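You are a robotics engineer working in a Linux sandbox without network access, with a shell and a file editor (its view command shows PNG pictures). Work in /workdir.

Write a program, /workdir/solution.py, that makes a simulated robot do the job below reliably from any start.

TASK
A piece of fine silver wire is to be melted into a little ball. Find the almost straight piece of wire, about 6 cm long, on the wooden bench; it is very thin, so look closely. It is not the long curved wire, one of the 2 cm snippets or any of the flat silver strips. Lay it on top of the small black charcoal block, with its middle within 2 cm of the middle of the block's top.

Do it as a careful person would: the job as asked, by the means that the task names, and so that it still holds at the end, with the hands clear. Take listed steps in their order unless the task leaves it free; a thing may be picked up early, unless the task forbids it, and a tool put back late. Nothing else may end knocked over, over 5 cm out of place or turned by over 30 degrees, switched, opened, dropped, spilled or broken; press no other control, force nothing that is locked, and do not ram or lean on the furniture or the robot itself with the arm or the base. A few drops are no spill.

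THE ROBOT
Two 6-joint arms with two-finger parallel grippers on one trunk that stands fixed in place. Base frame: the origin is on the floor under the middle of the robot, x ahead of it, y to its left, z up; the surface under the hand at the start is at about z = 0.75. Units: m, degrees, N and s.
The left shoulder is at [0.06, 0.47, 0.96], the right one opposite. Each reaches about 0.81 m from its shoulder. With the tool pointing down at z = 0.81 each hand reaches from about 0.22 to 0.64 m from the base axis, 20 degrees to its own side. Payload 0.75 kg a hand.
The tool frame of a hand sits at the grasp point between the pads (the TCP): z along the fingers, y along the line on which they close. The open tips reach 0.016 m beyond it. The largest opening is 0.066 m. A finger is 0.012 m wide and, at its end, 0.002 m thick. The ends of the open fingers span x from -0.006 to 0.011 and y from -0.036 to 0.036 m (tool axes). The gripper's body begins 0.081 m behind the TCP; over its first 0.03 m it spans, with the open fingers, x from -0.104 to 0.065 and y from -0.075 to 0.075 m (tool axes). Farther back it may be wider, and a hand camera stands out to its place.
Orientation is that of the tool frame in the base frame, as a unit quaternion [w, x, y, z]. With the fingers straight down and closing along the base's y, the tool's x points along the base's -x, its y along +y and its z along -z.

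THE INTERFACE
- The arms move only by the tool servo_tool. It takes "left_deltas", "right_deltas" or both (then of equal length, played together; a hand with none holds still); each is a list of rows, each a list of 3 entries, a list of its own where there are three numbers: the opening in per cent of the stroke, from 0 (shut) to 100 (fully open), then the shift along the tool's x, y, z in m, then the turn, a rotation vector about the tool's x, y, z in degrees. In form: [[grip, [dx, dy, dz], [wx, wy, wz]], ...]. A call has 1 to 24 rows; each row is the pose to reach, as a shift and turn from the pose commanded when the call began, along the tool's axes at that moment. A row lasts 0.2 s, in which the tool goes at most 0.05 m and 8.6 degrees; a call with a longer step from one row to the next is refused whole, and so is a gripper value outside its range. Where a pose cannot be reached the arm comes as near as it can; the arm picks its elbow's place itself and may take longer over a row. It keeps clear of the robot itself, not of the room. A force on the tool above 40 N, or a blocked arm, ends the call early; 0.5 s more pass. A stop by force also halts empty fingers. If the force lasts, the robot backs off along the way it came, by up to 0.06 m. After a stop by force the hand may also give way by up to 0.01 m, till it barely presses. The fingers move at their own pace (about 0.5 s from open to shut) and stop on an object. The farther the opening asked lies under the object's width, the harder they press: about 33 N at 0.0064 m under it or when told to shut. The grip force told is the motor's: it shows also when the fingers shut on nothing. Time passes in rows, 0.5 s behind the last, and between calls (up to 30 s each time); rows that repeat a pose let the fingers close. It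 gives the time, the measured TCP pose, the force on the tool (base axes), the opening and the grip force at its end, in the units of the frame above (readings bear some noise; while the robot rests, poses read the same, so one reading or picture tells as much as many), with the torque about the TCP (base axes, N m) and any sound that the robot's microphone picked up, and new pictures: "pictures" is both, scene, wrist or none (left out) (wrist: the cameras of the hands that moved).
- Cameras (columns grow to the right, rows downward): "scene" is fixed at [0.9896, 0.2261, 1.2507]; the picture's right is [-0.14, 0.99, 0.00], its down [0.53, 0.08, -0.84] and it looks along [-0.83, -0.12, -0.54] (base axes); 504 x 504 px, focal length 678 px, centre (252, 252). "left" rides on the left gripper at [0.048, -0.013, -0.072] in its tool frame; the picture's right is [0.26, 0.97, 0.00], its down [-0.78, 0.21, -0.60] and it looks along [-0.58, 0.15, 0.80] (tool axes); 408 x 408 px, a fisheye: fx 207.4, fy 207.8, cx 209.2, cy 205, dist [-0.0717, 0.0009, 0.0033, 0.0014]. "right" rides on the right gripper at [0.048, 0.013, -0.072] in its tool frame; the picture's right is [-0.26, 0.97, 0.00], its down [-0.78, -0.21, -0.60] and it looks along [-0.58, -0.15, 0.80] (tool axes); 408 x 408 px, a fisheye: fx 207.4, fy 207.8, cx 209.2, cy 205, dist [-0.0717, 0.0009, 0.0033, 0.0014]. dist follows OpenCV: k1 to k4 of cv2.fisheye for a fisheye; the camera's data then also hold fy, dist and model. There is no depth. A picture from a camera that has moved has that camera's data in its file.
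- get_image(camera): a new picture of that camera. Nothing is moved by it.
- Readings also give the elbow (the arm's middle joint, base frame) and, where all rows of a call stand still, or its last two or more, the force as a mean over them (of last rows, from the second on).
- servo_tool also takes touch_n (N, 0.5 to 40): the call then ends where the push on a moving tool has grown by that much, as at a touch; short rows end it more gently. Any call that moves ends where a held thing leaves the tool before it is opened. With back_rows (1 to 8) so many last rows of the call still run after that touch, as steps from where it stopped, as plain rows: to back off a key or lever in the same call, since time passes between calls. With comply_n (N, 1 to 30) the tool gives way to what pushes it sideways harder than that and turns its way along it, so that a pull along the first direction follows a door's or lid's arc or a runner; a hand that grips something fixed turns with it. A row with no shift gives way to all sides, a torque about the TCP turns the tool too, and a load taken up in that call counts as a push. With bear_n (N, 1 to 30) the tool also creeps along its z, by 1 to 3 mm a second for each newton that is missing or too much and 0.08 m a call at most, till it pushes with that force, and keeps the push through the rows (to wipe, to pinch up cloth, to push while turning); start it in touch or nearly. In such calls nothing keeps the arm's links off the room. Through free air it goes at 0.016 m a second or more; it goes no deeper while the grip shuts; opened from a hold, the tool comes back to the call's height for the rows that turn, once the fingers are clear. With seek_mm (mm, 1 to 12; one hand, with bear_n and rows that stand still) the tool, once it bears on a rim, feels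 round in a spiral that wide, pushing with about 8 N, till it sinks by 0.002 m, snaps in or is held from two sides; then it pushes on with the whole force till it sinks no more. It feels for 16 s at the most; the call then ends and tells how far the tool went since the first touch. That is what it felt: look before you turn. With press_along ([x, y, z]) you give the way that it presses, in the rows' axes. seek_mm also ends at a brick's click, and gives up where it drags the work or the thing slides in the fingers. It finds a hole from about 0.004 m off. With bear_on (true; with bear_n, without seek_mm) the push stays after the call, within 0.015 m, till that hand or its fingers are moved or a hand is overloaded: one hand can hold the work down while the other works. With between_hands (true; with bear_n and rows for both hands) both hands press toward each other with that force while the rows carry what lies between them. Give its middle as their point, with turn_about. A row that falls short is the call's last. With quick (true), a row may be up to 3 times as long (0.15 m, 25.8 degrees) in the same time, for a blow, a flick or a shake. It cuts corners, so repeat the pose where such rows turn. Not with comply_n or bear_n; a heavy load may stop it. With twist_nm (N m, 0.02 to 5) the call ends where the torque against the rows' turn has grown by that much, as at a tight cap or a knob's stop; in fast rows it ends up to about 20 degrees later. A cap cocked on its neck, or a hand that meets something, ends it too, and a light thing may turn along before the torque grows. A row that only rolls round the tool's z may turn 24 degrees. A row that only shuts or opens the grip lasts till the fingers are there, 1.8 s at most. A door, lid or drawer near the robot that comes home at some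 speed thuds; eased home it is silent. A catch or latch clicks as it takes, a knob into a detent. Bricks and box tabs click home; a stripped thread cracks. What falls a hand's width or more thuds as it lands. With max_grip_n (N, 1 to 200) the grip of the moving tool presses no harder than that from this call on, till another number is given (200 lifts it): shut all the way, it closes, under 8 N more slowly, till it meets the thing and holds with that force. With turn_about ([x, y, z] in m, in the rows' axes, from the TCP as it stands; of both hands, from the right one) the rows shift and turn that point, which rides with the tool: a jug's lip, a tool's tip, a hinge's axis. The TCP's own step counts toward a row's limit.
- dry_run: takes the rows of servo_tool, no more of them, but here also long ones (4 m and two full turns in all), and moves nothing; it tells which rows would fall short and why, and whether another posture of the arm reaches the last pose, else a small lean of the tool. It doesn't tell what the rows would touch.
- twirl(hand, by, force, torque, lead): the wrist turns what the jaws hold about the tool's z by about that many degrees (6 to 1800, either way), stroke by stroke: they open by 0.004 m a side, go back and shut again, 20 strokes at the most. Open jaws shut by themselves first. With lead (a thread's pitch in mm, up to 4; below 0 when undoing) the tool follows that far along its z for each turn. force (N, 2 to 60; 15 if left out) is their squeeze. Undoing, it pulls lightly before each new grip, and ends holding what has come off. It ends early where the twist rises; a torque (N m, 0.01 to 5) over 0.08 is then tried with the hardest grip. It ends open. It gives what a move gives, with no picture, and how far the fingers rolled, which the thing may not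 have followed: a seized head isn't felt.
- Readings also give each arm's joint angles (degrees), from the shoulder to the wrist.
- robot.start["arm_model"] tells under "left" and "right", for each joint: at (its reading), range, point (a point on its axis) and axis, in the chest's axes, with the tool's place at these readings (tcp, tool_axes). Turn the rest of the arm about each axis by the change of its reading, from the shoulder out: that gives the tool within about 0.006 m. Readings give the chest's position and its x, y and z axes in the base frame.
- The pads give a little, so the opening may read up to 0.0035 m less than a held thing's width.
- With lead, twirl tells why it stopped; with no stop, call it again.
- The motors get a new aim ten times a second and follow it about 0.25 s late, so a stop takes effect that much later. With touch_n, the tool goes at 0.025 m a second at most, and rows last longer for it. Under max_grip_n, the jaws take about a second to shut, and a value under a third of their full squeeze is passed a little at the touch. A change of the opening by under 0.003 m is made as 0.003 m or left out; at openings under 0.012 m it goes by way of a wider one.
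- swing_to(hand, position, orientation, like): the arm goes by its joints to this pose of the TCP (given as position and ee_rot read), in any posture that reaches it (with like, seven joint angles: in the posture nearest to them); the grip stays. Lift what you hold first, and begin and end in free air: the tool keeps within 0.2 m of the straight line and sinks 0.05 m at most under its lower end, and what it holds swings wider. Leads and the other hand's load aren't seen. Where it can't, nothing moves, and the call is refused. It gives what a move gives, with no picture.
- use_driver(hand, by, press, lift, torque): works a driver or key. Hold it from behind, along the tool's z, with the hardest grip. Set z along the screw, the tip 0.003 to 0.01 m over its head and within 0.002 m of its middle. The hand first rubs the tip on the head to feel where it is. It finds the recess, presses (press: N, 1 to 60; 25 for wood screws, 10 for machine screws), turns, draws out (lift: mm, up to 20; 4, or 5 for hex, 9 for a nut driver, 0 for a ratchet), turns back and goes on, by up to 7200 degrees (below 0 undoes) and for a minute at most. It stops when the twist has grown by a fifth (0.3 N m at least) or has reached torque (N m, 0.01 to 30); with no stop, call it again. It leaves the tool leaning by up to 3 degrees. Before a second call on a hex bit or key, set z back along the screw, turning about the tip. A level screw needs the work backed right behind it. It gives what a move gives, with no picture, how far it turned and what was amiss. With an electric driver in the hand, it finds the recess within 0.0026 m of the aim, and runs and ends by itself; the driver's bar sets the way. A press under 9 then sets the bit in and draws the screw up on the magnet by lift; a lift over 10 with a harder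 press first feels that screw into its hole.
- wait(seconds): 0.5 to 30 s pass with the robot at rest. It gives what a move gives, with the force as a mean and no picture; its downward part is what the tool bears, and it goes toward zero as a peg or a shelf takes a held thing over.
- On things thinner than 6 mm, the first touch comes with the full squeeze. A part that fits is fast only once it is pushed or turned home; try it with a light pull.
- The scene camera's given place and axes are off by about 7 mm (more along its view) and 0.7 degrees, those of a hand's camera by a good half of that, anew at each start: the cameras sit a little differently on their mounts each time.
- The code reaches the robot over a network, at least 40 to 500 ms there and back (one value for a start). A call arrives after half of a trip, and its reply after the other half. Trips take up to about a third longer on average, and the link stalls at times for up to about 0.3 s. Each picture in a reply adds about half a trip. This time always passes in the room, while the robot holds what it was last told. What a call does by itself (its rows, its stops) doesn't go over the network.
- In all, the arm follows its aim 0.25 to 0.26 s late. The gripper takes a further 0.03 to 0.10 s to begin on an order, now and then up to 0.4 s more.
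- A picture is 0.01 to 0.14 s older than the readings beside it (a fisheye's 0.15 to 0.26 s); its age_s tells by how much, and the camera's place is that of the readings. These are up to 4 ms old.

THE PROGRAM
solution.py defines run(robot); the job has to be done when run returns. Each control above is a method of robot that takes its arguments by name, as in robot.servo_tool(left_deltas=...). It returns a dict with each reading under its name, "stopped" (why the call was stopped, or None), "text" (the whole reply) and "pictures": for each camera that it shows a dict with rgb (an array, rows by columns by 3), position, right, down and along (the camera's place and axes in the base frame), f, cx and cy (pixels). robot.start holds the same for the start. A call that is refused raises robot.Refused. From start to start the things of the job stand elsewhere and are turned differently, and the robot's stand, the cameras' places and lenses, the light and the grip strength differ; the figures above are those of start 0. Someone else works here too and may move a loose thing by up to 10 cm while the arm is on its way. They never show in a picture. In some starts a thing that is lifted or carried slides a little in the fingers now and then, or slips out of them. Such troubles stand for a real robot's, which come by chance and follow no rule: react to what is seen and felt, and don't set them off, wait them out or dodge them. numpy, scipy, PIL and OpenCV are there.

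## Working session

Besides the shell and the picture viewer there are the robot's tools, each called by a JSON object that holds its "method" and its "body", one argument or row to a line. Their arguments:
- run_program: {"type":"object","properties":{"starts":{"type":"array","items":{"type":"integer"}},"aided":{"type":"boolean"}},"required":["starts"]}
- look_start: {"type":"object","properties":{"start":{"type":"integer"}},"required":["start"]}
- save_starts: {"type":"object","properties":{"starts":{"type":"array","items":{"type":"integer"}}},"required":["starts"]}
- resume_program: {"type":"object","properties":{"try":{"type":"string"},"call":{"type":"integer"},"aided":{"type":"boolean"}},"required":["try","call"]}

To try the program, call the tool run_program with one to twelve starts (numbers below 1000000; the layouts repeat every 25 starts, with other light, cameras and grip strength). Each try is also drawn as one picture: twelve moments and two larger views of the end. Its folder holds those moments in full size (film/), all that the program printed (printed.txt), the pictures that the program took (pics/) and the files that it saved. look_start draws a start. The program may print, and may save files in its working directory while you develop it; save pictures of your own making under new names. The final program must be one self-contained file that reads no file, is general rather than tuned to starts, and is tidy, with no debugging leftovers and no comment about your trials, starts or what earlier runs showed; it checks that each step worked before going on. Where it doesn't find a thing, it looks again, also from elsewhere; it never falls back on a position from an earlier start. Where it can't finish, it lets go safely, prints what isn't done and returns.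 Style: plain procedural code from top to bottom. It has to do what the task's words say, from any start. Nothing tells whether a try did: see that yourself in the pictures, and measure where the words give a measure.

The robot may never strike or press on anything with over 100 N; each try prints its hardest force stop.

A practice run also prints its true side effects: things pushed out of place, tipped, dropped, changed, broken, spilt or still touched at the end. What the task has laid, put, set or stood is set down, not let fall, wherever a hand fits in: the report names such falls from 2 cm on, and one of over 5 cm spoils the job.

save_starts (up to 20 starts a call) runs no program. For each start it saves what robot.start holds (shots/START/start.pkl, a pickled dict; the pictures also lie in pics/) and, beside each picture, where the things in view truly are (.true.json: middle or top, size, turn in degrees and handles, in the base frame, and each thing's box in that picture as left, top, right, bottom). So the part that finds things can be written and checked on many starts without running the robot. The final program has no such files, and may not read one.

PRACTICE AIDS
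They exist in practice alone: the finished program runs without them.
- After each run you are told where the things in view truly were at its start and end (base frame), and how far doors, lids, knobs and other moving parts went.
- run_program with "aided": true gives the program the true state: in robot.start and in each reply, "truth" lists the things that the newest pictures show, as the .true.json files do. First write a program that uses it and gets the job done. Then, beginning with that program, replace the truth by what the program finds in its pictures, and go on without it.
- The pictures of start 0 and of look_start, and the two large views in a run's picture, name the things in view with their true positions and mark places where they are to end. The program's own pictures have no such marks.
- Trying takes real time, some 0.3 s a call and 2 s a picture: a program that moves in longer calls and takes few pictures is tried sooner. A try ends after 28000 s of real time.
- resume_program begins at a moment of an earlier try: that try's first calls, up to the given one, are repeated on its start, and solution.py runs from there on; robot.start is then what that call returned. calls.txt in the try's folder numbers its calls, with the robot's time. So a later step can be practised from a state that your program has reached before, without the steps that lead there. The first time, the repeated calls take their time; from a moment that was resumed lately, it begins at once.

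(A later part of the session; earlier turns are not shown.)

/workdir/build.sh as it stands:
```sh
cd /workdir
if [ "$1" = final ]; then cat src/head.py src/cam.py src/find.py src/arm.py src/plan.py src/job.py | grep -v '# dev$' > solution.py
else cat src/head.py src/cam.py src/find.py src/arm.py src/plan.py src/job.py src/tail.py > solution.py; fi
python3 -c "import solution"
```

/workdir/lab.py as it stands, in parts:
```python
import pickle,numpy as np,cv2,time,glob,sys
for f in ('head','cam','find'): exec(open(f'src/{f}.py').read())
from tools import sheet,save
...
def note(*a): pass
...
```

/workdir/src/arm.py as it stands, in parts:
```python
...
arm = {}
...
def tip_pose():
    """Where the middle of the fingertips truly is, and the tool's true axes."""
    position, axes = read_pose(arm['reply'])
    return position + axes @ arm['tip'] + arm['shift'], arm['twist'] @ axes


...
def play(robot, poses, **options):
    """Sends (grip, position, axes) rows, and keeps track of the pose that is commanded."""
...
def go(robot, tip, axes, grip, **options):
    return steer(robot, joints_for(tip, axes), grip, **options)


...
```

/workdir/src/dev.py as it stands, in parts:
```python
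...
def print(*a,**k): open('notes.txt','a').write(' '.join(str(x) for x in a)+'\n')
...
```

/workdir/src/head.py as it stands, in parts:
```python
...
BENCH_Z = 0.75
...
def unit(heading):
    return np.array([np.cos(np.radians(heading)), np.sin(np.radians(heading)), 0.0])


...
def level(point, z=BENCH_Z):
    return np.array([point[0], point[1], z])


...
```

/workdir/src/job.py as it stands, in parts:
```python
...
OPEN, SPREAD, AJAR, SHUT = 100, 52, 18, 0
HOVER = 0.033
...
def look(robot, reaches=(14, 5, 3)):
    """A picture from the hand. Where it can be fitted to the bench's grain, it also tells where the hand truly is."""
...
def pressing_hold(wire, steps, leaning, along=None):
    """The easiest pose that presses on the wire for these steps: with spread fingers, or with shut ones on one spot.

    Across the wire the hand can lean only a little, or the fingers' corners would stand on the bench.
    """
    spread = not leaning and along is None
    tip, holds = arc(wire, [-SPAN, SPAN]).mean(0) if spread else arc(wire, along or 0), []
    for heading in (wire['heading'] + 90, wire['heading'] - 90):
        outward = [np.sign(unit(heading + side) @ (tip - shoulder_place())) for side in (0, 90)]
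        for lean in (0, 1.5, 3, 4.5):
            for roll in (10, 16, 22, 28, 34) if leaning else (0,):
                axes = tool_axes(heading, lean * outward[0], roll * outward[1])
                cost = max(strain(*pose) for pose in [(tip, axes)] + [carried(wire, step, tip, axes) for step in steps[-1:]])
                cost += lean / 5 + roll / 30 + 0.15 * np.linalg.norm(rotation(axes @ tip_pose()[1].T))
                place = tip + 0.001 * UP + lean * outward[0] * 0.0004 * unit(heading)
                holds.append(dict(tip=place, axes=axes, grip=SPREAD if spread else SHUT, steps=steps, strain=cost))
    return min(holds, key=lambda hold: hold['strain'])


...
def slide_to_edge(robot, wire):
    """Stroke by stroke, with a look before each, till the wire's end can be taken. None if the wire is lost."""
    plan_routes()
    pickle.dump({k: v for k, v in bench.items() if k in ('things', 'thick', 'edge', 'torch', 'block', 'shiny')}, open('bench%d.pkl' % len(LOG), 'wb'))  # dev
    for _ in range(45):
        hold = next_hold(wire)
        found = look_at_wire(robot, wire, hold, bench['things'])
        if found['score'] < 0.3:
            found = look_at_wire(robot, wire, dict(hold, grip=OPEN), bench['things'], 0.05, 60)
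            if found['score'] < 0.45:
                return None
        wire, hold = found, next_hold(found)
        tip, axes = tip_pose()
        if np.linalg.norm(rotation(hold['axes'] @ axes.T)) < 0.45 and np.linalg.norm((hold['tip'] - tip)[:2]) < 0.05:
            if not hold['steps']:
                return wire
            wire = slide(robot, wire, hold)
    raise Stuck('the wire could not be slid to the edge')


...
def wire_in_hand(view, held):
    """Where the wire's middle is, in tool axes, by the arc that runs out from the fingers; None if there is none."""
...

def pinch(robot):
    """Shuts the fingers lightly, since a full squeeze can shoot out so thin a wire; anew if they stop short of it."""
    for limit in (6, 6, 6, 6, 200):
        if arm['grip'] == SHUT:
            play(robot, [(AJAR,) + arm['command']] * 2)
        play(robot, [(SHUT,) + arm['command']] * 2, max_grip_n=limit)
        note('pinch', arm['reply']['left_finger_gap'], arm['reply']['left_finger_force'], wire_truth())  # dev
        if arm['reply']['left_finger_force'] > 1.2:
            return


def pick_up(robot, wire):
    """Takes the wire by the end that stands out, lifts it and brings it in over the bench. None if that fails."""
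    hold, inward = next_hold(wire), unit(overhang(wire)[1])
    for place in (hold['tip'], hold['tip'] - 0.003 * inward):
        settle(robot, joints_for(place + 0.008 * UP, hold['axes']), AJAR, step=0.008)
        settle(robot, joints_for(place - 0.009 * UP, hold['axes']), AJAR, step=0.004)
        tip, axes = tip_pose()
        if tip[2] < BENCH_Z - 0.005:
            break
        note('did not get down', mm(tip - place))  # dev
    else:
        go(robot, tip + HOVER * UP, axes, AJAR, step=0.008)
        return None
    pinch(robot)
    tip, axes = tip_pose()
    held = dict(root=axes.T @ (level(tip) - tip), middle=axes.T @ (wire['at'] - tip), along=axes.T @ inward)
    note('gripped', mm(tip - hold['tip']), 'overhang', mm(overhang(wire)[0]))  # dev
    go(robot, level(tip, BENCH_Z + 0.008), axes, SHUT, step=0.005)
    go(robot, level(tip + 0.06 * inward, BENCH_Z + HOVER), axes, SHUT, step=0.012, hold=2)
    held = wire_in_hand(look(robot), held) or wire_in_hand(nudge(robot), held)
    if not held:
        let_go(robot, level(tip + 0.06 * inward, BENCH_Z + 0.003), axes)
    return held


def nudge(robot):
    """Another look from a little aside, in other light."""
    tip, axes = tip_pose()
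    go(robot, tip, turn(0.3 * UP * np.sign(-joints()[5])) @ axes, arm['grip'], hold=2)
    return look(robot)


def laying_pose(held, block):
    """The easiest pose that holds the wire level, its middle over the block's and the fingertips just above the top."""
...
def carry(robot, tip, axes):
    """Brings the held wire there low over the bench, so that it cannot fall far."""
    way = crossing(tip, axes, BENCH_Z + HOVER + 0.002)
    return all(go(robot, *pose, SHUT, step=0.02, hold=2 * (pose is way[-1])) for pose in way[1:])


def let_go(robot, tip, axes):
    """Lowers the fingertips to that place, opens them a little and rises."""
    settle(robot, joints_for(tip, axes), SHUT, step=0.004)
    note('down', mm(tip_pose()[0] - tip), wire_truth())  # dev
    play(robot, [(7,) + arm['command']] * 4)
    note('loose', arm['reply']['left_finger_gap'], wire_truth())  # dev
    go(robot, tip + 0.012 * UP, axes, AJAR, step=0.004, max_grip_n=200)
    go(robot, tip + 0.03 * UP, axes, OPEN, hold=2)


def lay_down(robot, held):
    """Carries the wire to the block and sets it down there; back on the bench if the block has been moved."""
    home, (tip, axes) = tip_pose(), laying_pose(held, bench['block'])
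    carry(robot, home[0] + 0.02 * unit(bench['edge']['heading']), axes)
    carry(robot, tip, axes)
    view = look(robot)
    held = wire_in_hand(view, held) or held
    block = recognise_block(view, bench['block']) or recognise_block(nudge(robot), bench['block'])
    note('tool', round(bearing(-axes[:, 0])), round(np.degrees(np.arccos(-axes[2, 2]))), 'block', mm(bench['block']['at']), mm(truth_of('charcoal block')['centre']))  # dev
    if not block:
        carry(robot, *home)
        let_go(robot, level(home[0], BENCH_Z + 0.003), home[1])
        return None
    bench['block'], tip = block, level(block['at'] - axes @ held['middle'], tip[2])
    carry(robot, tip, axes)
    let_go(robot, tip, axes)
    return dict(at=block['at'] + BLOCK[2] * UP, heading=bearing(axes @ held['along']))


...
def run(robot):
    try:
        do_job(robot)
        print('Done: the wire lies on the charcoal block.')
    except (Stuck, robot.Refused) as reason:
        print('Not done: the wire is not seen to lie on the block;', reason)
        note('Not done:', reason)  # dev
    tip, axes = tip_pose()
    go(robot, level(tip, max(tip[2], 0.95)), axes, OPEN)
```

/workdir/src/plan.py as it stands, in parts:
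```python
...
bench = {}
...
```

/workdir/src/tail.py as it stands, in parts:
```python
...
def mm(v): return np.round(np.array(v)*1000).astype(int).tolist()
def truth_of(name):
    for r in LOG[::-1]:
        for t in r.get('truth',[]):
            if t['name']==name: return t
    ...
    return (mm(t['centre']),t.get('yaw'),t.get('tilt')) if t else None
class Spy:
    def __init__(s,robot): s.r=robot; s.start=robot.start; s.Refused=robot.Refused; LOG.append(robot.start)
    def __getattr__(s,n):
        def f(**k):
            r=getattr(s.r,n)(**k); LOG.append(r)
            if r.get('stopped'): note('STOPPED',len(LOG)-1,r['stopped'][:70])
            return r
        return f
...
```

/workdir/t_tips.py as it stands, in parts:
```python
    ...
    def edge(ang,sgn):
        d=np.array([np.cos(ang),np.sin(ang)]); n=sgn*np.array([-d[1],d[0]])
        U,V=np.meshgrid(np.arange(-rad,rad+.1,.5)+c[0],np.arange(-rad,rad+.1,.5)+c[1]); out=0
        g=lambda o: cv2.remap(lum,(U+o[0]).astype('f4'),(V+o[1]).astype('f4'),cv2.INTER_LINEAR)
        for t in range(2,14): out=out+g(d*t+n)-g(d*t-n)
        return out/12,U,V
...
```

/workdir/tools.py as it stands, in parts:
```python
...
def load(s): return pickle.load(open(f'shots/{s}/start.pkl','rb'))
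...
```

```bash
cd /workdir; python3 - <<'E'
import re
def sub(f,a,b):
    s=open(f'src/{f}.py').read(); assert s.count(a)==1,(f,a,s.count(a)); open(f'src/{f}.py','w').write(s.replace(a,b))
sub('job','0.0004 * unit(heading)','0.0003 * unit(heading)')
sub('job',"""    pinch(robot)
    tip, axes = tip_pose()
""","""    pinch(robot)
    arm['holding'] = True
    tip, axes = tip_pose()
""")
sub('job',"""    held = wire_in_hand(look(robot), held) or wire_in_hand(nudge(robot), held)
    if not held:
        let_go(robot, level(tip + 0.06 * inward, BENCH_Z + 0.003), axes)
    return held
""","""    if arm['holding']:
        held = wire_in_hand(look(robot), held) or wire_in_hand(nudge(robot), held)
    if arm['holding'] and not held:
        put_back(robot)
    return held if arm['holding'] else None
""")
sub('job',"""    play(robot, [(7,) + arm['command']] * 4)
""","""    play(robot, [(7,) + arm['command']] * 4)
    arm['holding'] = False
""")
sub('job',"""def lay_down(robot, held):""","""def put_back(robot):
    \"\"\"Sets the wire down on the bench where it was lifted in from the edge.\"\"\"
    tip, axes = arm['home']
    carry(robot, tip, axes)
    let_go(robot, level(tip, BENCH_Z + 0.003), axes)


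def lay_down(robot, held):""")
sub('job',"""    arm['holding'] = True
    tip, axes = tip_pose()
""","""    tip, axes = tip_pose()
    arm.update(holding=True, home=(level(tip + 0.06 * inward, BENCH_Z + HOVER), axes))
""")
sub('job',"go(robot, level(tip + 0.06 * inward, BENCH_Z + HOVER), axes, SHUT, step=0.012, hold=2)","go(robot, *arm['home'], SHUT, step=0.012, hold=2)")
sub('job',"""    home, (tip, axes) = tip_pose(), laying_pose(held, bench['block'])
    carry(robot, home[0] + 0.02 * unit(bench['edge']['heading']), axes)
    carry(robot, tip, axes)
""","""    tip, axes = laying_pose(held, bench['block'])
    for place in (arm['home'][0] + 0.02 * unit(bench['edge']['heading']), tip):
        carry(robot, place, axes)
        if not arm['holding'] and np.linalg.norm((tip_pose()[0] - tip)[:2]) > 0.04:
            return None
""")
sub('job',"""        carry(robot, *home)
        let_go(robot, level(home[0], BENCH_Z + 0.003), home[1])
        return None
""","""        put_back(robot)
        return None
""")
sub('job',"""        note('Not done:', reason)  # dev
""","""        note('Not done:', reason)  # dev
    if arm['holding']:
        put_back(robot)
""")
sub('job',", mm(truth_of('charcoal block')['centre']))  # dev\n    if not block",", block_truth())  # dev\n    if not block")
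sub('job',"mm(truth_of('charcoal block')['centre'])","block_truth()")
sub('tail',"class Spy:","""def block_truth():
    t=truth_of('charcoal block')
    return mm(t['centre']) if t else None
class Spy:""")
E
sh build.sh; python3 - <<'E'
import pickle,glob,numpy as np
for f in sorted(glob.glob('/workdir/runs/0[2-5]*/log.pkl')):
    try: L=pickle.load(open(f,'rb'))
    except Exception as e: continue
    last={}; out=[]
    for i,r in enumerate(L):
        if not isinstance(r,dict): continue
        names=[t['name'] for t in r.get('truth',[])]
        for t in r.get('truth',[]):
            n=t['name']
            if names.count(n)>1 or 'centre' not in t: continue
            c=np.array(t['centre'])
            if n in last and np.linalg.norm(c-last[n])>0.012 and (n!='short silver wire' or i<30): out.append((i,n,np.round((c-last[n])*1000).astype(int).tolist(),r.get('clock')))
            last[n]=c
    if out: print(f[14:-8],out[:3])
E
```

```text
020_start53 [(19, 'short silver wire', [-3, 2, 30], 36.1), (21, 'short silver wire', [-1, -1, -16], 39.7)]
020_start8 [(19, 'short silver wire', [-8, 4, 18], 33.0)]
021_start3 [(12, 'short silver wire', [133, -27, -196], 22.8)]
021_start32 [(19, 'short silver wire', [-13, -3, -661], 34.4), (20, 'short silver wire', [52, 65, -89], 36.6)]
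021_start7 [(17, 'short silver wire', [-1361, -967, -213], 28.1), (18, 'short silver wire', [315, -15, -537], 30.1)]
022_start3 [(22, 'short silver wire', [-48, -3, 0], 37.1), (24, 'short silver wire', [-17, 0, 0], 39.8)]
022_start7 [(15, 'short silver wire', [-34, -3, 0], 27.5), (16, 'short silver wire', [-13, 0, 0], 28.9), (18, 'short silver wire', [-15, 0, 0], 30.8)]
025_start7 [(21, 'short silver wire', [-10, -13, 0], 36.9), (22, 'short silver wire', [-7, -13, 0], 39.1), (23, 'short silver wire', [-6, -14, 0], 41.6)]
027_start8 [(135, 'red stone', [5, -11, 0], 211.7)]
028_start27 [(131, 'silver bezel strip', [-9, -4, 13], 179.1), (132, 'silver bezel strip', [-4, -1, -14], 180.9)]
028_start7 [(77, 'silver star plate', [6, -28, 0], 95.8), (83, 'silver star plate', [-6, 28, 0], 104.8)]
034_start3 [(18, 'short silver wire', [-6, 12, 0], 34.9), (20, 'short silver wire', [7, -12, 0], 39.1), (22, 'short silver wire', [-10, 12, -173], 43.2)]
034_start7 [(19, 'short silver wire', [5, -12, 0], 35.3)]
035_start28 [(12, 'short silver wire', [-3, -33, 1], 26.1), (13, 'short silver wire', [-29, 38, 0], 31.3), (14, 'short silver wire', [18, -34, -1], 35.9)]
035_start3 [(12, 'short silver wire', [-3, -33, 0], 28.6), (13, 'short silver wire', [-29, 42, 4], 33.9), (14, 'short silver wire', [18, -34, -2], 38.4)]
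035_start53 [(17, 'short silver wire', [-2, -35, 0], 34.1), (18, 'short silver wire', [-32, 44, 0], 39.4), (19, 'short silver wire', [21, -38, 0], 44.0)]
035_start78 [(14, 'short silver wire', [-3, -25, 1], 33.9), (15, 'short silver wire', [-36, 38, -1], 39.4), (16, 'short silver wire', [19, -36, 0], 44.0)]
036_start28 [(12, 'short silver wire', [-3, -36, 1], 27.5), (13, 'short silver wire', [-28, 48, -1], 32.2), (14, 'short silver wire', [22, -47, 0], 37.0)]
036_start3 [(12, 'short silver wire', [-2, -33, 1], 29.3), (13, 'short silver wire', [-29, 48, 0], 34.2), (14, 'short silver wire', [23, -47, -1], 39.0)]
037_start32 [(22, 'short silver wire', [-11, -5, 0], 42.7), (61, 'silver wire snippet', [4, -18, 0], None)]
037_start7 [(13, 'short silver wire', [-10, -10, -1], 25.2)]
038_start3 [(24, 'short silver wire', [-2, -14, 0], 44.2)]
038_start57 [(11, 'short silver wire', [-8, -9, 0], 24.3)]
038_start7 [(23, 'short silver wire', [12, -6, 0], 38.1)]
039_start3 [(90, 'silver wire snippet', [-8, 36, 0], None)]
039_start53 [(12, 'short silver wire', [-12, -6, 0], 25.4), (109, 'silver wire snippet', [-8, 36, 0], None)]
040_start10 [(13, 'silver star plate', [-17, -61, 0], 26.1)]
041_start3 [(258, 'silver star plate', [17, 61, 0], 414.3), (308, 'silver scrap', [-10, 22, 0], 495.1), (323, 'silver scrap', [10, -22, 0], 521.0)]
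042_start1 [(220, 'silver star plate', [-6, 28, 0], 362.9), (241, 'silver star plate', [6, -28, 0], None)]
042_start2 [(45, 'silver star plate', [-23, -33, 0], 88.2)]
043_start26 [(343, 'silver star plate', [-16, -61, 0], 627.8)]
043_start32 [(51, 'silver star plate', [-6, 28, 0], None), (76, 'silver wire snippet', [4, -18, 0], None), (388, 'silver star plate', [6, -28, 0], 690.7)]
044_start1 [(161, 'silver wire snippet', [8, -36, 0], None), (251, 'silver wire snippet', [-8, 36, 0], None)]
044_start2 [(49, 'silver star plate', [-23, -33, 0], 101.9)]
044_start28 [(159, 'silver wire snippet', [4, -18, 0], None)]
044_start32 [(121, 'silver star plate', [-6, 28, 0], None), (183, 'silver star plate', [6, -28, 0], 321.1), (187, 'silver star plate', [-6, 28, 0], 328.3)]
045_start1 [(131, 'white stone', [-20, -56, 0], None)]
045_start13 [(105, 'silver star plate', [6, -29, 0], 189.0), (143, 'white stone', [-20, -56, 0], None), (144, 'silver star plate', [16, 61, 0], 256.2)]
045_start2 [(46, 'silver star plate', [-23, -33, 0], 96.9)]
046_start10 [(26, 'silver star plate', [-17, -61, 0], 38.1), (33, 'silver star plate', [-6, 28, 0], 51.5), (153, 'silver star plate', [6, -28, 0], 276.5)]
046_start12 [(48, 'long silver wire', [0, -1, 12], 86.9), (50, 'second long silver wire bend', [17, -16, -2], 90.2), (50, 'first long silver wire bend', [47, -65, -6], 90.2)]
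046_start4 [(98, 'silver wire snippet', [4, -18, 0], None)]
046_start6 [(89, 'long silver wire', [-12, -9, 0], None), (141, 'first long silver wire bend', [-7, -10, 0], None), (241, 'silver star plate', [-6, 29, 0], 410.7)]
047_start10 [(3, 'short silver wire', [-87, -281, -156], 214.9), (4, 'short silver wire', [-114, -172, -595], 216.7)]
048_start10 [(7, 'short silver wire', [3, 2, 21], 219.9), (10, 'short silver wire', [0, 0, -18], 226.8)]
050_start0 [(156, 'white stone', [20, 56, 0], None), (182, 'white stone', [-20, -56, 0], None)]
050_start10 [(26, 'silver star plate', [-17, -61, 0], 38.0), (33, 'silver star plate', [-6, 28, 0], 51.3)]
050_start11 [(218, 'white stone', [-20, -56, 0], None)]
050_start12 [(37, 'silver star plate', [-6, 28, 0], 48.8), (47, 'silver star plate', [6, -28, 0], 81.1), (65, 'long silver wire', [1, -1, 12], 106.6)]
050_start32 [(99, 'silver wire snippet', [-4, 18, 0], None)]
050_start8 [(156, 'white stone', [20, 56, 0], None), (171, 'white stone', [-20, -56, 0], None), (307, 'silver star plate', [-6, 29, 0], 524.2)]
050_start9 [(32, 'silver star plate', [-6, 28, 0], 55.6), (47, 'silver star plate', [6, -28, 0], 95.5), (104, 'white stone', [-20, -56, 0], None)]
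```

{"method": "run_program", "body": {
  "starts": [0,8,9,11,31,33,34,37],
  "aided": true
}}

```text
start 0: the program ran to its end; ended at 494 s after 300 calls; force stops 0; side effects: none; picture: runs/051_start0/film.png
truly, at the start (base frame, m): short silver wire middle [0.541, 0.146, 0.75], turned -90.0 degrees; charcoal block middle [0.501, 0.057, 0.76], turned 32.0 degrees; torch igniter button middle [0.585, -0.075, 0.897], slid to -0.0 (shut 0.0, open 0.005); torch gas knob middle [0.585, -0.1, 0.875], turned to 0.0 degrees (shut 0.0, open 120.0); third hand jaw middle [0.58, 0.339, 0.826], turned to -0.0 degrees (shut 0.0, open 10.0); third hand arm middle [0.59, 0.301, 0.818], turned to 0.0 degrees (shut -25.0, open 50.0); third hand swivel middle [0.61, 0.271, 0.818], turned to 0.0 degrees (shut -80.0, open 80.0); butane blowtorch middle [0.585, -0.059, 0.821], turned -90.0 degrees; soldering block middle [0.408, 0.456, 0.786], turned -69.0 degrees; narrow silver ring middle [0.515, -0.18, 0.756], turned -90.0 degrees; brass tweezers arm middle [0.439, 0.227, 0.755], turned to -0.0 degrees (shut 0.0, open 4.0); blackened silver ring middle [0.51, -0.212, 0.757], turned -90.0 degrees; steel bench block middle [0.35, -0.3, 0.76], turned -86.0 degrees; thin silver offcut middle [0.447, 0.086, 0.75], turned -90.0 degrees; brass tweezers middle [0.44, 0.221, 0.755], turned 46.0 degrees; short silver offcut middle [0.394, 0.228, 0.75], turned -90.0 degrees
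truly, at the end (base frame, m): short silver wire middle [0.499, 0.062, 0.77], turned 21.0 degrees; charcoal block middle [0.499, 0.058, 0.76], turned 32.0 degrees; silver star plate middle [0.47, 0.115, 0.75], turned -90.0 degrees; thin silver offcut middle [0.447, 0.086, 0.75], turned -90.0 degrees; butane blowtorch middle [0.585, -0.059, 0.821], turned -90.0 degrees; silver star plate middle [0.464, 0.144, 0.75], turned -90.0 degrees; silver star plate middle [0.486, 0.176, 0.75], turned -90.0 degrees; first long silver wire bend middle [0.417, 0.064, 0.75], turned to -0.0 degrees (shut 0.0, open 80.0); long silver wire middle [0.403, 0.096, 0.75], turned -90.0 degrees; second long silver wire bend middle [0.415, 0.029, 0.75], turned to -0.0 degrees (shut 0.0, open 80.0); soldering pick middle [0.434, 0.177, 0.754], turned 43.0 degrees; lilac case lid middle [0.728, 0.097, 0.822], turned to -0.0 degrees (shut 0.0, open 105.0); third hand swivel middle [0.61, 0.271, 0.818], turned to 0.0 degrees (shut -80.0, open 80.0); brass tweezers middle [0.44, 0.221, 0.755], turned 46.0 degrees; third long silver wire bend middle [0.394, 0.0, 0.75], turned to -0.0 degrees (shut 0.0, open 80.0); brass tweezers arm middle [0.439, 0.227, 0.755], turned to -0.0 degrees (shut 0.0, open 4.0)
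truly, parts that move: torch igniter button slides from 0 (shut) to 5 (open) mm: -0 at the start, -0 to -0 on the way, -0 at the end; torch gas knob turns from 0 (shut) to 120 (open) degrees: 0 at the start, 0 to 0 on the way, 0 at the end; third hand jaw turns from 0 (shut) to 10 (open) degrees: -0 at the start, -0 to -0 on the way, -0 at the end; third hand arm turns from -25 (shut) to 50 (open) degrees: 0 at the start, 0 to 0 on the way, 0 at the end; third hand swivel turns from -80 (shut) to 80 (open) degrees: 0 at the start, 0 to 0 on the way, 0 at the end; brass tweezers arm turns from 0 (shut) to 4 (open) degrees: -0 at the start, -0 to -0 on the way, -0 at the end; fourth silver bezel strip bend turns from 0 (shut) to 80 (open) degrees: 0 at the start, 0 to 0 on the way, 0 at the end; third silver bezel strip bend turns from 0 (shut) to 80 (open) degrees: 0 at the start, 0 to 0 on the way, 0 at the end
Done: the wire lies on the charcoal block.

start 8: the program ran to its end; ended at 603 s after 356 calls; force stops 0; side effects: wire long was pushed out of place; picture: runs/051_start8/film.png
truly, at the start (base frame, m): short silver wire middle [0.518, 0.155, 0.75], turned -90.0 degrees; charcoal block middle [0.606, 0.094, 0.76], turned -169.0 degrees; torch igniter button middle [0.585, -0.075, 0.897], slid to -0.0 (shut 0.0, open 0.005); torch gas knob middle [0.585, -0.1, 0.875], turned to 0.0 degrees (shut 0.0, open 120.0); butane blowtorch middle [0.585, -0.059, 0.821], turned -90.0 degrees; thin silver offcut middle [0.447, 0.086, 0.75], turned -90.0 degrees; long silver offcut middle [0.38, 0.231, 0.75], turned -90.0 degrees; short silver offcut middle [0.394, 0.228, 0.75], turned -90.0 degrees; silver bezel strip middle [0.328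, 0.204, 0.751], turned -90.0 degrees; brass tweezers arm middle [0.439, 0.227, 0.755], turned to -0.0 degrees (shut 0.0, open 4.0); brass tweezers middle [0.44, 0.221, 0.755], turned 46.0 degrees; first silver bezel strip bend middle [0.336, 0.186, 0.75], turned to 0.0 degrees (shut 0.0, open 80.0); narrow silver ring middle [0.515, -0.18, 0.756], turned -90.0 degrees; second silver bezel strip bend middle [0.345, 0.17, 0.75], turned to 0.0 degrees (shut 0.0, open 80.0); fourth silver bezel strip bend middle [0.358, 0.141, 0.752], turned to 0.0 degrees (shut 0.0, open 80.0); soldering pick middle [0.434, 0.177, 0.754], turned 43.0 degrees
truly, at the end (base frame, m): short silver wire middle [0.611, 0.096, 0.77], turned 29.0 degrees; charcoal block middle [0.605, 0.095, 0.76], turned -169.0 degrees; lilac case lid middle [0.734, 0.095, 0.822], turned to -0.0 degrees (shut 0.0, open 105.0); third hand swivel middle [0.61, 0.271, 0.818], turned to 0.0 degrees (shut -80.0, open 80.0); torch igniter button middle [0.585, -0.075, 0.897], slid to -0.0 (shut 0.0, open 0.005); third hand arm middle [0.59, 0.301, 0.818], turned to 0.0 degrees (shut -25.0, open 50.0); lilac case middle [0.734, 0.095, 0.784], turned -90.0 degrees; steel heat shield middle [0.711, 0.245, 0.785], turned -90.0 degrees; third hand stand middle [0.61, 0.272, 0.781], turned -90.0 degrees; torch gas knob middle [0.585, -0.1, 0.875], turned to 0.0 degrees (shut 0.0, open 120.0); pink stone middle [0.489, 0.175, 0.752], turned -90.0 degrees; silver star plate middle [0.486, 0.176, 0.75], turned -90.0 degrees; butane blowtorch middle [0.585, -0.059, 0.821], turned -90.0 degrees; red stone middle [0.475, 0.114, 0.752], turned -60.0 degrees; silver star plate middle [0.47, 0.115, 0.75], turned -90.0 degrees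; opal stone middle [0.468, 0.137, 0.751], turned -90.0 degrees
truly, parts that move: torch igniter button slides from 0 (shut) to 5 (open) mm: -0 at the start, -0 to -0 on the way, -0 at the end; torch gas knob turns from 0 (shut) to 120 (open) degrees: 0 at the start, 0 to 0 on the way, 0 at the end; brass tweezers arm turns from 0 (shut) to 4 (open) degrees: -0 at the start, -0 to -0 on the way, -0 at the end; first silver bezel strip bend turns from 0 (shut) to 80 (open) degrees: 0 at the start, 0 to 0 on the way, 0 at the end; second silver bezel strip bend turns from 0 (shut) to 80 (open) degrees: 0 at the start, 0 to 0 on the way, 0 at the end; fourth silver bezel strip bend turns from 0 (shut) to 80 (open) degrees: 0 at the start, 0 to 0 on the way, -0 at the end; third silver bezel strip bend turns from 0 (shut) to 80 (open) degrees: 0 at the start, 0 to 0 on the way, 0 at the end; third hand jaw turns from 0 (shut) to 10 (open) degrees: -0 at the start, -0 to -0 on the way, -0 at the end
Done: the wire lies on the charcoal block.

start 9: the program crashed; ended at 325 s after 173 calls; force stops 0; side effects: none; picture: runs/051_start9/film.png
truly, at the start (base frame, m): short silver wire middle [0.52, 0.035, 0.75], turned -90.0 degrees; charcoal block middle [0.595, 0.082, 0.76], turned -176.0 degrees; steel bench block middle [0.35, -0.25, 0.76], turned -86.0 degrees; blackened silver ring middle [0.51, -0.162, 0.757], turned -90.0 degrees; torch gas knob middle [0.585, -0.05, 0.875], turned to 0.0 degrees (shut 0.0, open 120.0); narrow silver ring middle [0.515, -0.13, 0.756], turned -90.0 degrees; torch igniter button middle [0.585, -0.025, 0.897], slid to -0.0 (shut 0.0, open 0.005); silver sheet middle [0.514, -0.22, 0.754], turned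 -84.0 degrees; felt tray middle [0.54, -0.18, 0.756], turned -90.0 degrees; wide silver ring middle [0.56, -0.13, 0.76], turned -90.0 degrees; silver ingot middle [0.56, -0.18, 0.76], turned -10.0 degrees; brass tweezers middle [0.44, 0.271, 0.755], turned 46.0 degrees; brass tweezers arm middle [0.439, 0.277, 0.755], turned to -0.0 degrees (shut 0.0, open 4.0); butane blowtorch middle [0.585, -0.009, 0.821], turned -90.0 degrees; third hand arm middle [0.59, 0.351, 0.818], turned to 0.0 degrees (shut -25.0, open 50.0); soldering pick middle [0.434, 0.227, 0.754], turned 43.0 degrees
truly, at the end (base frame, m): short silver wire middle [0.541, -0.007, 0.75], turned -88.0 degrees; charcoal block middle [0.595, 0.082, 0.76], turned -176.0 degrees; butane blowtorch middle [0.585, -0.009, 0.821], turned -90.0 degrees; torch gas knob middle [0.585, -0.05, 0.875], turned to 0.0 degrees (shut 0.0, open 120.0); silver wire snippet middle [0.495, -0.05, 0.75], turned -20.0 degrees; torch igniter button middle [0.585, -0.025, 0.897], slid to -0.0 (shut 0.0, open 0.005); silver wire snippet middle [0.499, -0.068, 0.75], turned 2.0 degrees; silver wire snippet middle [0.503, -0.086, 0.75], turned 24.0 degrees; wide silver ring middle [0.56, -0.13, 0.76], turned -90.0 degrees; narrow silver ring middle [0.515, -0.13, 0.756], turned -90.0 degrees; blackened silver ring middle [0.51, -0.162, 0.757], turned -90.0 degrees; silver ingot middle [0.56, -0.18, 0.76], turned -10.0 degrees; felt tray middle [0.54, -0.18, 0.756], turned -90.0 degrees; thin silver offcut middle [0.447, 0.136, 0.75], turned -90.0 degrees; red stone middle [0.475, 0.164, 0.752], turned -60.0 degrees; silver star plate middle [0.47, 0.165, 0.75], turned -90.0 degrees
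truly, parts that move: torch gas knob turns from 0 (shut) to 120 (open) degrees: 0 at the start, 0 to 0 on the way, 0 at the end; torch igniter button slides from 0 (shut) to 5 (open) mm: -0 at the start, -0 to -0 on the way, -0 at the end; brass tweezers arm turns from 0 (shut) to 4 (open) degrees: -0 at the start, -0 to -0 on the way, -0 at the end; third hand arm turns from -25 (shut) to 50 (open) degrees: 0 at the start, 0 to 0 on the way, 0 at the end; third hand jaw turns from 0 (shut) to 10 (open) degrees: -0 at the start, -0 to -0 on the way, -0 at the end; first silver bezel strip bend turns from 0 (shut) to 80 (open) degrees: 0 at the start, 0 to 0 on the way, 0 at the end; second silver bezel strip bend turns from 0 (shut) to 80 (open) degrees: 0 at the start, 0 to 0 on the way, 0 at the end; third silver bezel strip bend turns from 0 (shut) to 80 (open) degrees: 0 at the start, 0 to 0 on the way, 0 at the end
Not done: the wire is not seen to lie on the block; row 1 steps farther than a row can; nothing moved
Traceback (most recent call last):
  File "solution.py", line 1234, in run
    try: real_run(Spy(robot))
         ~~~~~~~~^^^^^^^^^^^^
  File "solution.py", line 1207, in run
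    go(robot, level(tip, max(tip[2], 0.95)), axes, OPEN)
    ~~^^^^^^^^^^^^^^^^^^^^^^^^^^^^^^^^^^^^^^^^^^^^^^^^^^
  File "solution.py", line 572, in go
    return steer(robot, joints_for(tip, axes), grip, **options)
  File "solution.py", line 565, in steer
    free = move_joints(robot, angles, grip, ahead=ahead, **options)
  File "solution.py", line 554, in move_joints
    return play(robot, [(grip,) + forward(start + (angles - start) * share)[:2] for share in shares], **options)
  File "solution.py", line 534, in play
    arm['reply'] = robot.servo_tool(left_deltas=rows, **options)
                   ~~~~~~~~~~~~~~~~^^^^^^^^^^^^^^^^^^^^^^^^^^^^^
  File "solution.py", line 1228, in f
    r=getattr(s.r,n)(**k); LOG.append(r)
Refused: row 1 steps farther than a row can; nothing moved

start 11: the program ran to its end; ended at 500 s after 250 calls; force stops 0; side effects: none; picture: runs/051_start11/film.png
truly, at the start (base frame, m): short silver wire middle [0.446, 0.06, 0.75], turned -90.0 degrees; charcoal block middle [0.578, 0.056, 0.76], turned 2.0 degrees; silver bezel strip middle [0.328, 0.204, 0.751], turned -90.0 degrees; long silver offcut middle [0.38, 0.231, 0.75], turned -90.0 degrees; first silver bezel strip bend middle [0.336, 0.186, 0.75], turned to 0.0 degrees (shut 0.0, open 80.0); short silver offcut middle [0.394, 0.228, 0.75], turned -90.0 degrees; torch igniter button middle [0.585, -0.075, 0.897], slid to -0.0 (shut 0.0, open 0.005); second silver bezel strip bend middle [0.345, 0.17, 0.75], turned to 0.0 degrees (shut 0.0, open 80.0); brass tweezers middle [0.44, 0.221, 0.755], turned 46.0 degrees; third silver bezel strip bend middle [0.352, 0.154, 0.751], turned to 0.0 degrees (shut 0.0, open 80.0); brass tweezers arm middle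 [0.439, 0.227, 0.755], turned to -0.0 degrees (shut 0.0, open 4.0); soldering pick middle [0.434, 0.177, 0.754], turned 43.0 degrees; fourth silver bezel strip bend middle [0.358, 0.141, 0.752], turned to 0.0 degrees (shut 0.0, open 80.0); torch gas knob middle [0.585, -0.1, 0.875], turned to 0.0 degrees (shut 0.0, open 120.0); silver star plate middle [0.464, 0.144, 0.75], turned -90.0 degrees; silver star plate middle [0.486, 0.176, 0.75], turned -90.0 degrees
truly, at the end (base frame, m): short silver wire middle [0.585, 0.064, 0.77], turned -141.0 degrees; charcoal block middle [0.575, 0.057, 0.76], turned 2.0 degrees; torch igniter button middle [0.585, -0.075, 0.897], slid to -0.0 (shut 0.0, open 0.005); torch gas knob middle [0.585, -0.1, 0.875], turned to 0.0 degrees (shut 0.0, open 120.0); butane blowtorch middle [0.585, -0.059, 0.821], turned -90.0 degrees; lilac case lid middle [0.728, 0.097, 0.822], turned to -0.0 degrees (shut 0.0, open 105.0); red stone middle [0.475, 0.114, 0.752], turned -60.0 degrees; silver star plate middle [0.47, 0.115, 0.75], turned -90.0 degrees; thin silver offcut middle [0.447, 0.086, 0.75], turned -90.0 degrees; silver star plate middle [0.464, 0.144, 0.75], turned -90.0 degrees; lilac case middle [0.728, 0.097, 0.784], turned -90.0 degrees; first long silver wire bend middle [0.417, 0.064, 0.75], turned to -0.0 degrees (shut 0.0, open 80.0); silver star plate middle [0.486, 0.176, 0.75], turned -90.0 degrees; long silver wire middle [0.403, 0.096, 0.75], turned -90.0 degrees; soldering pick middle [0.434, 0.177, 0.754], turned 43.0 degrees; wide silver ring middle [0.56, -0.18, 0.76], turned -90.0 degrees
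truly, parts that move: first silver bezel strip bend turns from 0 (shut) to 80 (open) degrees: 0 at the start, 0 to 0 on the way, 0 at the end; torch igniter button slides from 0 (shut) to 5 (open) mm: -0 at the start, -0 to -0 on the way, -0 at the end; second silver bezel strip bend turns from 0 (shut) to 80 (open) degrees: 0 at the start, 0 to 0 on the way, 0 at the end; third silver bezel strip bend turns from 0 (shut) to 80 (open) degrees: 0 at the start, 0 to 0 on the way, 0 at the end; brass tweezers arm turns from 0 (shut) to 4 (open) degrees: -0 at the start, -0 to -0 on the way, -0 at the end; fourth silver bezel strip bend turns from 0 (shut) to 80 (open) degrees: 0 at the start, 0 to 0 on the way, 0 at the end; torch gas knob turns from 0 (shut) to 120 (open) degrees: 0 at the start, 0 to 0 on the way, 0 at the end; third hand jaw turns from 0 (shut) to 10 (open) degrees: -0 at the start, -0 to -0 on the way, -0 at the end
Done: the wire lies on the charcoal block.

start 31: the program ran to its end; ended at 586 s after 361 calls; force stops 0; side effects: none; picture: runs/051_start31/film.png
truly, at the start (base frame, m): short silver wire middle [0.437, 0.131, 0.75], turned -90.0 degrees; charcoal block middle [0.522, 0.137, 0.76], turned 95.0 degrees; long silver offcut middle [0.38, 0.231, 0.75], turned -90.0 degrees; short silver offcut middle [0.394, 0.228, 0.75], turned -90.0 degrees; brass tweezers arm middle [0.439, 0.227, 0.755], turned to -0.0 degrees (shut 0.0, open 4.0); soldering block middle [0.408, 0.456, 0.786], turned -69.0 degrees; torch igniter button middle [0.585, -0.075, 0.897], slid to -0.0 (shut 0.0, open 0.005); brass tweezers middle [0.44, 0.221, 0.755], turned 46.0 degrees; silver bezel strip middle [0.328, 0.204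, 0.751], turned -90.0 degrees; first silver bezel strip bend middle [0.336, 0.186, 0.75], turned to 0.0 degrees (shut 0.0, open 80.0); third hand jaw middle [0.58, 0.339, 0.826], turned to -0.0 degrees (shut 0.0, open 10.0); torch gas knob middle [0.585, -0.1, 0.875], turned to 0.0 degrees (shut 0.0, open 120.0); second silver bezel strip bend middle [0.345, 0.17, 0.75], turned to 0.0 degrees (shut 0.0, open 80.0); soldering pick middle [0.434, 0.177, 0.754], turned 43.0 degrees; third hand arm middle [0.59, 0.301, 0.818], turned to 0.0 degrees (shut -25.0, open 50.0); third silver bezel strip bend middle [0.352, 0.154, 0.751], turned to 0.0 degrees (shut 0.0, open 80.0)
truly, at the end (base frame, m): short silver wire middle [0.517, 0.137, 0.77], turned -80.0 degrees; charcoal block middle [0.522, 0.137, 0.76], turned 95.0 degrees; torch igniter button middle [0.585, -0.075, 0.897], slid to -0.0 (shut 0.0, open 0.005); red stone middle [0.475, 0.114, 0.752], turned -60.0 degrees; silver star plate middle [0.47, 0.115, 0.75], turned -90.0 degrees; purple stone middle [0.466, 0.143, 0.752], turned -90.0 degrees; silver star plate middle [0.464, 0.144, 0.75], turned -90.0 degrees; thin silver offcut middle [0.446, 0.085, 0.75], turned -87.0 degrees; white stone middle [0.49, 0.169, 0.751], turned -90.0 degrees; pink stone middle [0.489, 0.175, 0.752], turned -90.0 degrees; silver star plate middle [0.486, 0.176, 0.75], turned -90.0 degrees; white stone middle [0.49, 0.181, 0.751], turned -90.0 degrees; soldering pick middle [0.434, 0.177, 0.754], turned 43.0 degrees; butane blowtorch middle [0.585, -0.059, 0.821], turned -90.0 degrees; brass tweezers middle [0.44, 0.221, 0.755], turned 46.0 degrees; brass tweezers arm middle [0.439, 0.227, 0.755], turned to -0.0 degrees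 (shut 0.0, open 4.0)
truly, parts that move: brass tweezers arm turns from 0 (shut) to 4 (open) degrees: -0 at the start, -0 to -0 on the way, -0 at the end; torch igniter button slides from 0 (shut) to 5 (open) mm: -0 at the start, -0 to -0 on the way, -0 at the end; first silver bezel strip bend turns from 0 (shut) to 80 (open) degrees: 0 at the start, 0 to 0 on the way, 0 at the end; third hand jaw turns from 0 (shut) to 10 (open) degrees: -0 at the start, -0 to -0 on the way, -0 at the end; torch gas knob turns from 0 (shut) to 120 (open) degrees: 0 at the start, 0 to 0 on the way, 0 at the end; second silver bezel strip bend turns from 0 (shut) to 80 (open) degrees: 0 at the start, 0 to 0 on the way, 0 at the end; third hand arm turns from -25 (shut) to 50 (open) degrees: 0 at the start, 0 to 0 on the way, 0 at the end; third silver bezel strip bend turns from 0 (shut) to 80 (open) degrees: 0 at the start, 0 to 0 on the way, 0 at the end
Done: the wire lies on the charcoal block.

start 33: the program ran to its end; ended at 402 s after 247 calls; force stops 0; side effects: none; picture: runs/051_start33/film.png
truly, at the start (base frame, m): short silver wire middle [0.518, 0.154, 0.75], turned -90.0 degrees; charcoal block middle [0.606, 0.094, 0.76], turned -169.0 degrees; torch igniter button middle [0.585, -0.075, 0.897], slid to -0.0 (shut 0.0, open 0.005); long silver offcut middle [0.38, 0.231, 0.75], turned -90.0 degrees; short silver offcut middle [0.394, 0.228, 0.75], turned -90.0 degrees; brass tweezers arm middle [0.439, 0.227, 0.755], turned to -0.0 degrees (shut 0.0, open 4.0); torch gas knob middle [0.585, -0.1, 0.875], turned to 0.0 degrees (shut 0.0, open 120.0); brass tweezers middle [0.44, 0.221, 0.755], turned 46.0 degrees; silver bezel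 strip middle [0.328, 0.204, 0.751], turned -90.0 degrees; first silver bezel strip bend middle [0.336, 0.186, 0.75], turned to 0.0 degrees (shut 0.0, open 80.0); soldering pick middle [0.434, 0.177, 0.754], turned 43.0 degrees; second silver bezel strip bend middle [0.345, 0.17, 0.75], turned to 0.0 degrees (shut 0.0, open 80.0); third hand jaw middle [0.58, 0.339, 0.826], turned to -0.0 degrees (shut 0.0, open 10.0); third silver bezel strip bend middle [0.352, 0.154, 0.751], turned to 0.0 degrees (shut 0.0, open 80.0); third hand arm middle [0.59, 0.301, 0.818], turned to 0.0 degrees (shut -25.0, open 50.0); fourth silver bezel strip bend middle [0.358, 0.141, 0.752], turned to 0.0 degrees (shut 0.0, open 80.0)
truly, at the end (base frame, m): short silver wire middle [0.616, 0.091, 0.77], turned 84.0 degrees; charcoal block middle [0.602, 0.097, 0.76], turned -169.0 degrees; lilac case lid middle [0.733, 0.094, 0.822], turned to -0.0 degrees (shut 0.0, open 105.0); third hand swivel middle [0.61, 0.271, 0.818], turned to 0.0 degrees (shut -80.0, open 80.0); torch igniter button middle [0.585, -0.075, 0.897], slid to -0.0 (shut 0.0, open 0.005); lilac case middle [0.734, 0.094, 0.784], turned -89.0 degrees; third hand arm middle [0.59, 0.301, 0.818], turned to 0.0 degrees (shut -25.0, open 50.0); steel heat shield middle [0.712, 0.245, 0.785], turned -90.0 degrees; torch gas knob middle [0.585, -0.1, 0.875], turned to 0.0 degrees (shut 0.0, open 120.0); third hand stand middle [0.611, 0.272, 0.781], turned -90.0 degrees; butane blowtorch middle [0.585, -0.059, 0.821], turned -90.0 degrees; white stone middle [0.49, 0.169, 0.751], turned -90.0 degrees; pink stone middle [0.489, 0.175, 0.752], turned -90.0 degrees; white stone middle [0.49, 0.18, 0.751], turned -90.0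 degrees; silver star plate middle [0.487, 0.176, 0.75], turned -90.0 degrees; third hand jaw middle [0.58, 0.339, 0.826], turned to -0.0 degrees (shut 0.0, open 10.0)
truly, parts that move: torch igniter button slides from 0 (shut) to 5 (open) mm: -0 at the start, -0 to -0 on the way, -0 at the end; brass tweezers arm turns from 0 (shut) to 4 (open) degrees: -0 at the start, -0 to -0 on the way, -0 at the end; torch gas knob turns from 0 (shut) to 120 (open) degrees: 0 at the start, 0 to 0 on the way, 0 at the end; first silver bezel strip bend turns from 0 (shut) to 80 (open) degrees: 0 at the start, 0 to 0 on the way, 0 at the end; second silver bezel strip bend turns from 0 (shut) to 80 (open) degrees: 0 at the start, 0 to 0 on the way, 0 at the end; third hand jaw turns from 0 (shut) to 10 (open) degrees: -0 at the start, -0 to -0 on the way, -0 at the end; third silver bezel strip bend turns from 0 (shut) to 80 (open) degrees: 0 at the start, 0 to 0 on the way, 0 at the end; third hand arm turns from -25 (shut) to 50 (open) degrees: 0 at the start, 0 to 0 on the way, 0 at the end
Done: the wire lies on the charcoal block.

start 34: the program ran to its end; ended at 261 s after 159 calls; force stops 0; side effects: none; picture: runs/051_start34/film.png
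truly, at the start (base frame, m): charcoal block middle [0.595, 0.082, 0.76], turned -176.0 degrees; fourth silver bezel strip bend middle [0.358, 0.191, 0.752], turned to 0.0 degrees (shut 0.0, open 80.0); soldering pick middle [0.434, 0.227, 0.754], turned 43.0 degrees; third silver bezel strip bend middle [0.352, 0.204, 0.751], turned to 0.0 degrees (shut 0.0, open 80.0); second silver bezel strip bend middle [0.345, 0.22, 0.75], turned to 0.0 degrees (shut 0.0, open 80.0); first silver bezel strip bend middle [0.336, 0.236, 0.75], turned to 0.0 degrees (shut 0.0, open 80.0); silver star plate middle [0.464, 0.194, 0.75], turned -90.0 degrees; brass tweezers middle [0.44, 0.271, 0.755], turned 46.0 degrees; silver star plate middle [0.47, 0.165, 0.75], turned -90.0 degrees; silver bezel strip middle [0.328, 0.254, 0.751], turned -90.0 degrees; brass tweezers arm middle [0.439, 0.277, 0.755], turned to -0.0 degrees (shut 0.0, open 4.0); long silver offcut middle [0.38, 0.281, 0.75], turned -90.0 degrees; silver star plate middle [0.486, 0.226, 0.75], turned -90.0 degrees; torch igniter button middle [0.585, -0.025, 0.897], slid to -0.0 (shut 0.0, open 0.005); third hand swivel middle [0.61, 0.321, 0.818], turned to 0.0 degrees (shut -80.0, open 80.0); torch gas knob middle [0.585, -0.05, 0.875], turned to 0.0 degrees (shut 0.0, open 120.0)
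truly, at the end (base frame, m): charcoal block middle [0.595, 0.082, 0.76], turned -176.0 degrees; third hand swivel middle [0.61, 0.321, 0.818], turned to 0.0 degrees (shut -80.0, open 80.0); third hand arm middle [0.59, 0.351, 0.818], turned to 0.0 degrees (shut -25.0, open 50.0); third hand jaw middle [0.58, 0.389, 0.826], turned to -0.0 degrees (shut 0.0, open 10.0); lilac case lid middle [0.728, 0.147, 0.822], turned to -0.0 degrees (shut 0.0, open 105.0); third hand stand middle [0.61, 0.322, 0.781], turned -90.0 degrees; pink stone middle [0.489, 0.225, 0.752], turned -90.0 degrees; white stone middle [0.49, 0.231, 0.751], turned -90.0 degrees; white stone middle [0.49, 0.219, 0.751], turned -90.0 degrees; silver star plate middle [0.486, 0.226, 0.75], turned -90.0 degrees; steel heat shield middle [0.711, 0.295, 0.785], turned -90.0 degrees; silver star plate middle [0.464, 0.194, 0.75], turned -90.0 degrees; silver star plate middle [0.47, 0.165, 0.75], turned -90.0 degrees; lilac case middle [0.728, 0.147, 0.784], turned -90.0 degrees; brass tweezers arm middle [0.439, 0.277, 0.755], turned to -0.0 degrees (shut 0.0, open 4.0); brass tweezers middle [0.44, 0.271, 0.755], turned 46.0 degrees
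truly, parts that move: fourth silver bezel strip bend turns from 0 (shut) to 80 (open) degrees: 0 at the start, 0 to 0 on the way, 0 at the end; third silver bezel strip bend turns from 0 (shut) to 80 (open) degrees: 0 at the start, 0 to 0 on the way, 0 at the end; second silver bezel strip bend turns from 0 (shut) to 80 (open) degrees: 0 at the start, 0 to 0 on the way, 0 at the end; first silver bezel strip bend turns from 0 (shut) to 80 (open) degrees: 0 at the start, 0 to 0 on the way, 0 at the end; brass tweezers arm turns from 0 (shut) to 4 (open) degrees: -0 at the start, -0 to -0 on the way, -0 at the end; torch igniter button slides from 0 (shut) to 5 (open) mm: -0 at the start, -0 to -0 on the way, -0 at the end; third hand swivel turns from -80 (shut) to 80 (open) degrees: 0 at the start, 0 to 0 on the way, 0 at the end; torch gas knob turns from 0 (shut) to 120 (open) degrees: 0 at the start, 0 to 0 on the way, 0 at the end
Not done: the wire is not seen to lie on the block; the short wire was not found on the bench

start 37: the program ran to its end; ended at 297 s after 163 calls; force stops 0; side effects: none; picture: runs/051_start37/film.png
truly, at the start (base frame, m): short silver wire middle [0.406, 0.024, 0.751], turned -89.0 degrees; charcoal block middle [0.457, 0.107, 0.76], turned -120.0 degrees; torch gas knob middle [0.585, -0.05, 0.875], turned to 0.0 degrees (shut 0.0, open 120.0); torch igniter button middle [0.585, -0.025, 0.897], slid to -0.0 (shut 0.0, open 0.005); narrow silver ring middle [0.515, -0.13, 0.756], turned -90.0 degrees; blackened silver ring middle [0.51, -0.162, 0.757], turned -90.0 degrees; brass tweezers middle [0.44, 0.271, 0.755], turned 46.0 degrees; brass tweezers arm middle [0.439, 0.277, 0.755], turned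 to -0.0 degrees (shut 0.0, open 4.0); soldering pick middle [0.434, 0.227, 0.754], turned 43.0 degrees; steel bench block middle [0.35, -0.25, 0.76], turned -86.0 degrees; short silver offcut middle [0.394, 0.278, 0.75], turned -90.0 degrees; long silver offcut middle [0.38, 0.281, 0.75], turned -90.0 degrees; butane blowtorch middle [0.585, -0.009, 0.821], turned -90.0 degrees; wide silver ring middle [0.56, -0.13, 0.76], turned -90.0 degrees; felt tray middle [0.54, -0.18, 0.756], turned -90.0 degrees; silver sheet middle [0.514, -0.22, 0.754], turned -84.0 degrees
truly, at the end (base frame, m): short silver wire middle [0.455, 0.114, 0.771], turned 78.0 degrees; charcoal block middle [0.457, 0.107, 0.76], turned -120.0 degrees; torch igniter button middle [0.585, -0.025, 0.897], slid to -0.0 (shut 0.0, open 0.005); second long silver wire bend middle [0.407, 0.07, 0.75], turned to 0.0 degrees (shut 0.0, open 80.0); first long silver wire bend middle [0.409, 0.105, 0.75], turned to 0.0 degrees (shut 0.0, open 80.0); thin silver offcut middle [0.447, 0.136, 0.75], turned -90.0 degrees; long silver wire middle [0.394, 0.136, 0.75], turned -88.0 degrees; white stone middle [0.47, 0.163, 0.751], turned -90.0 degrees; blue stone middle [0.469, 0.165, 0.751], turned -90.0 degrees; red stone middle [0.475, 0.164, 0.752], turned -60.0 degrees; silver star plate middle [0.47, 0.165, 0.75], turned -90.0 degrees; butane blowtorch middle [0.585, -0.009, 0.821], turned -90.0 degrees; silver star plate middle [0.464, 0.193, 0.75], turned -90.0 degrees; soldering pick middle [0.434, 0.227, 0.754], turned 43.0 degrees; fourth silver bezel strip bend middle [0.358, 0.191, 0.752], turned to 0.0 degrees (shut 0.0, open 80.0); third silver bezel strip bend middle [0.352, 0.204, 0.751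], turned to 0.0 degrees (shut 0.0, open 80.0)
truly, parts that move: torch gas knob turns from 0 (shut) to 120 (open) degrees: 0 at the start, 0 to 0 on the way, 0 at the end; torch igniter button slides from 0 (shut) to 5 (open) mm: -0 at the start, -0 to -0 on the way, -0 at the end; brass tweezers arm turns from 0 (shut) to 4 (open) degrees: -0 at the start, -0 to -0 on the way, -0 at the end; second silver bezel strip bend turns from 0 (shut) to 80 (open) degrees: 0 at the start, 0 to 0 on the way, 0 at the end; third silver bezel strip bend turns from 0 (shut) to 80 (open) degrees: 0 at the start, 0 to 0 on the way, 0 at the end; fourth silver bezel strip bend turns from 0 (shut) to 80 (open) degrees: 0 at the start, 0 to 0 on the way, 0 at the end; first silver bezel strip bend turns from 0 (shut) to 80 (open) degrees: 0 at the start, 0 to 0 on the way, 0 at the end; third hand jaw turns from 0 (shut) to 10 (open) degrees: -0 at the start, -0 to -0 on the way, -0 at the end
Done: the wire lies on the charcoal block.
```

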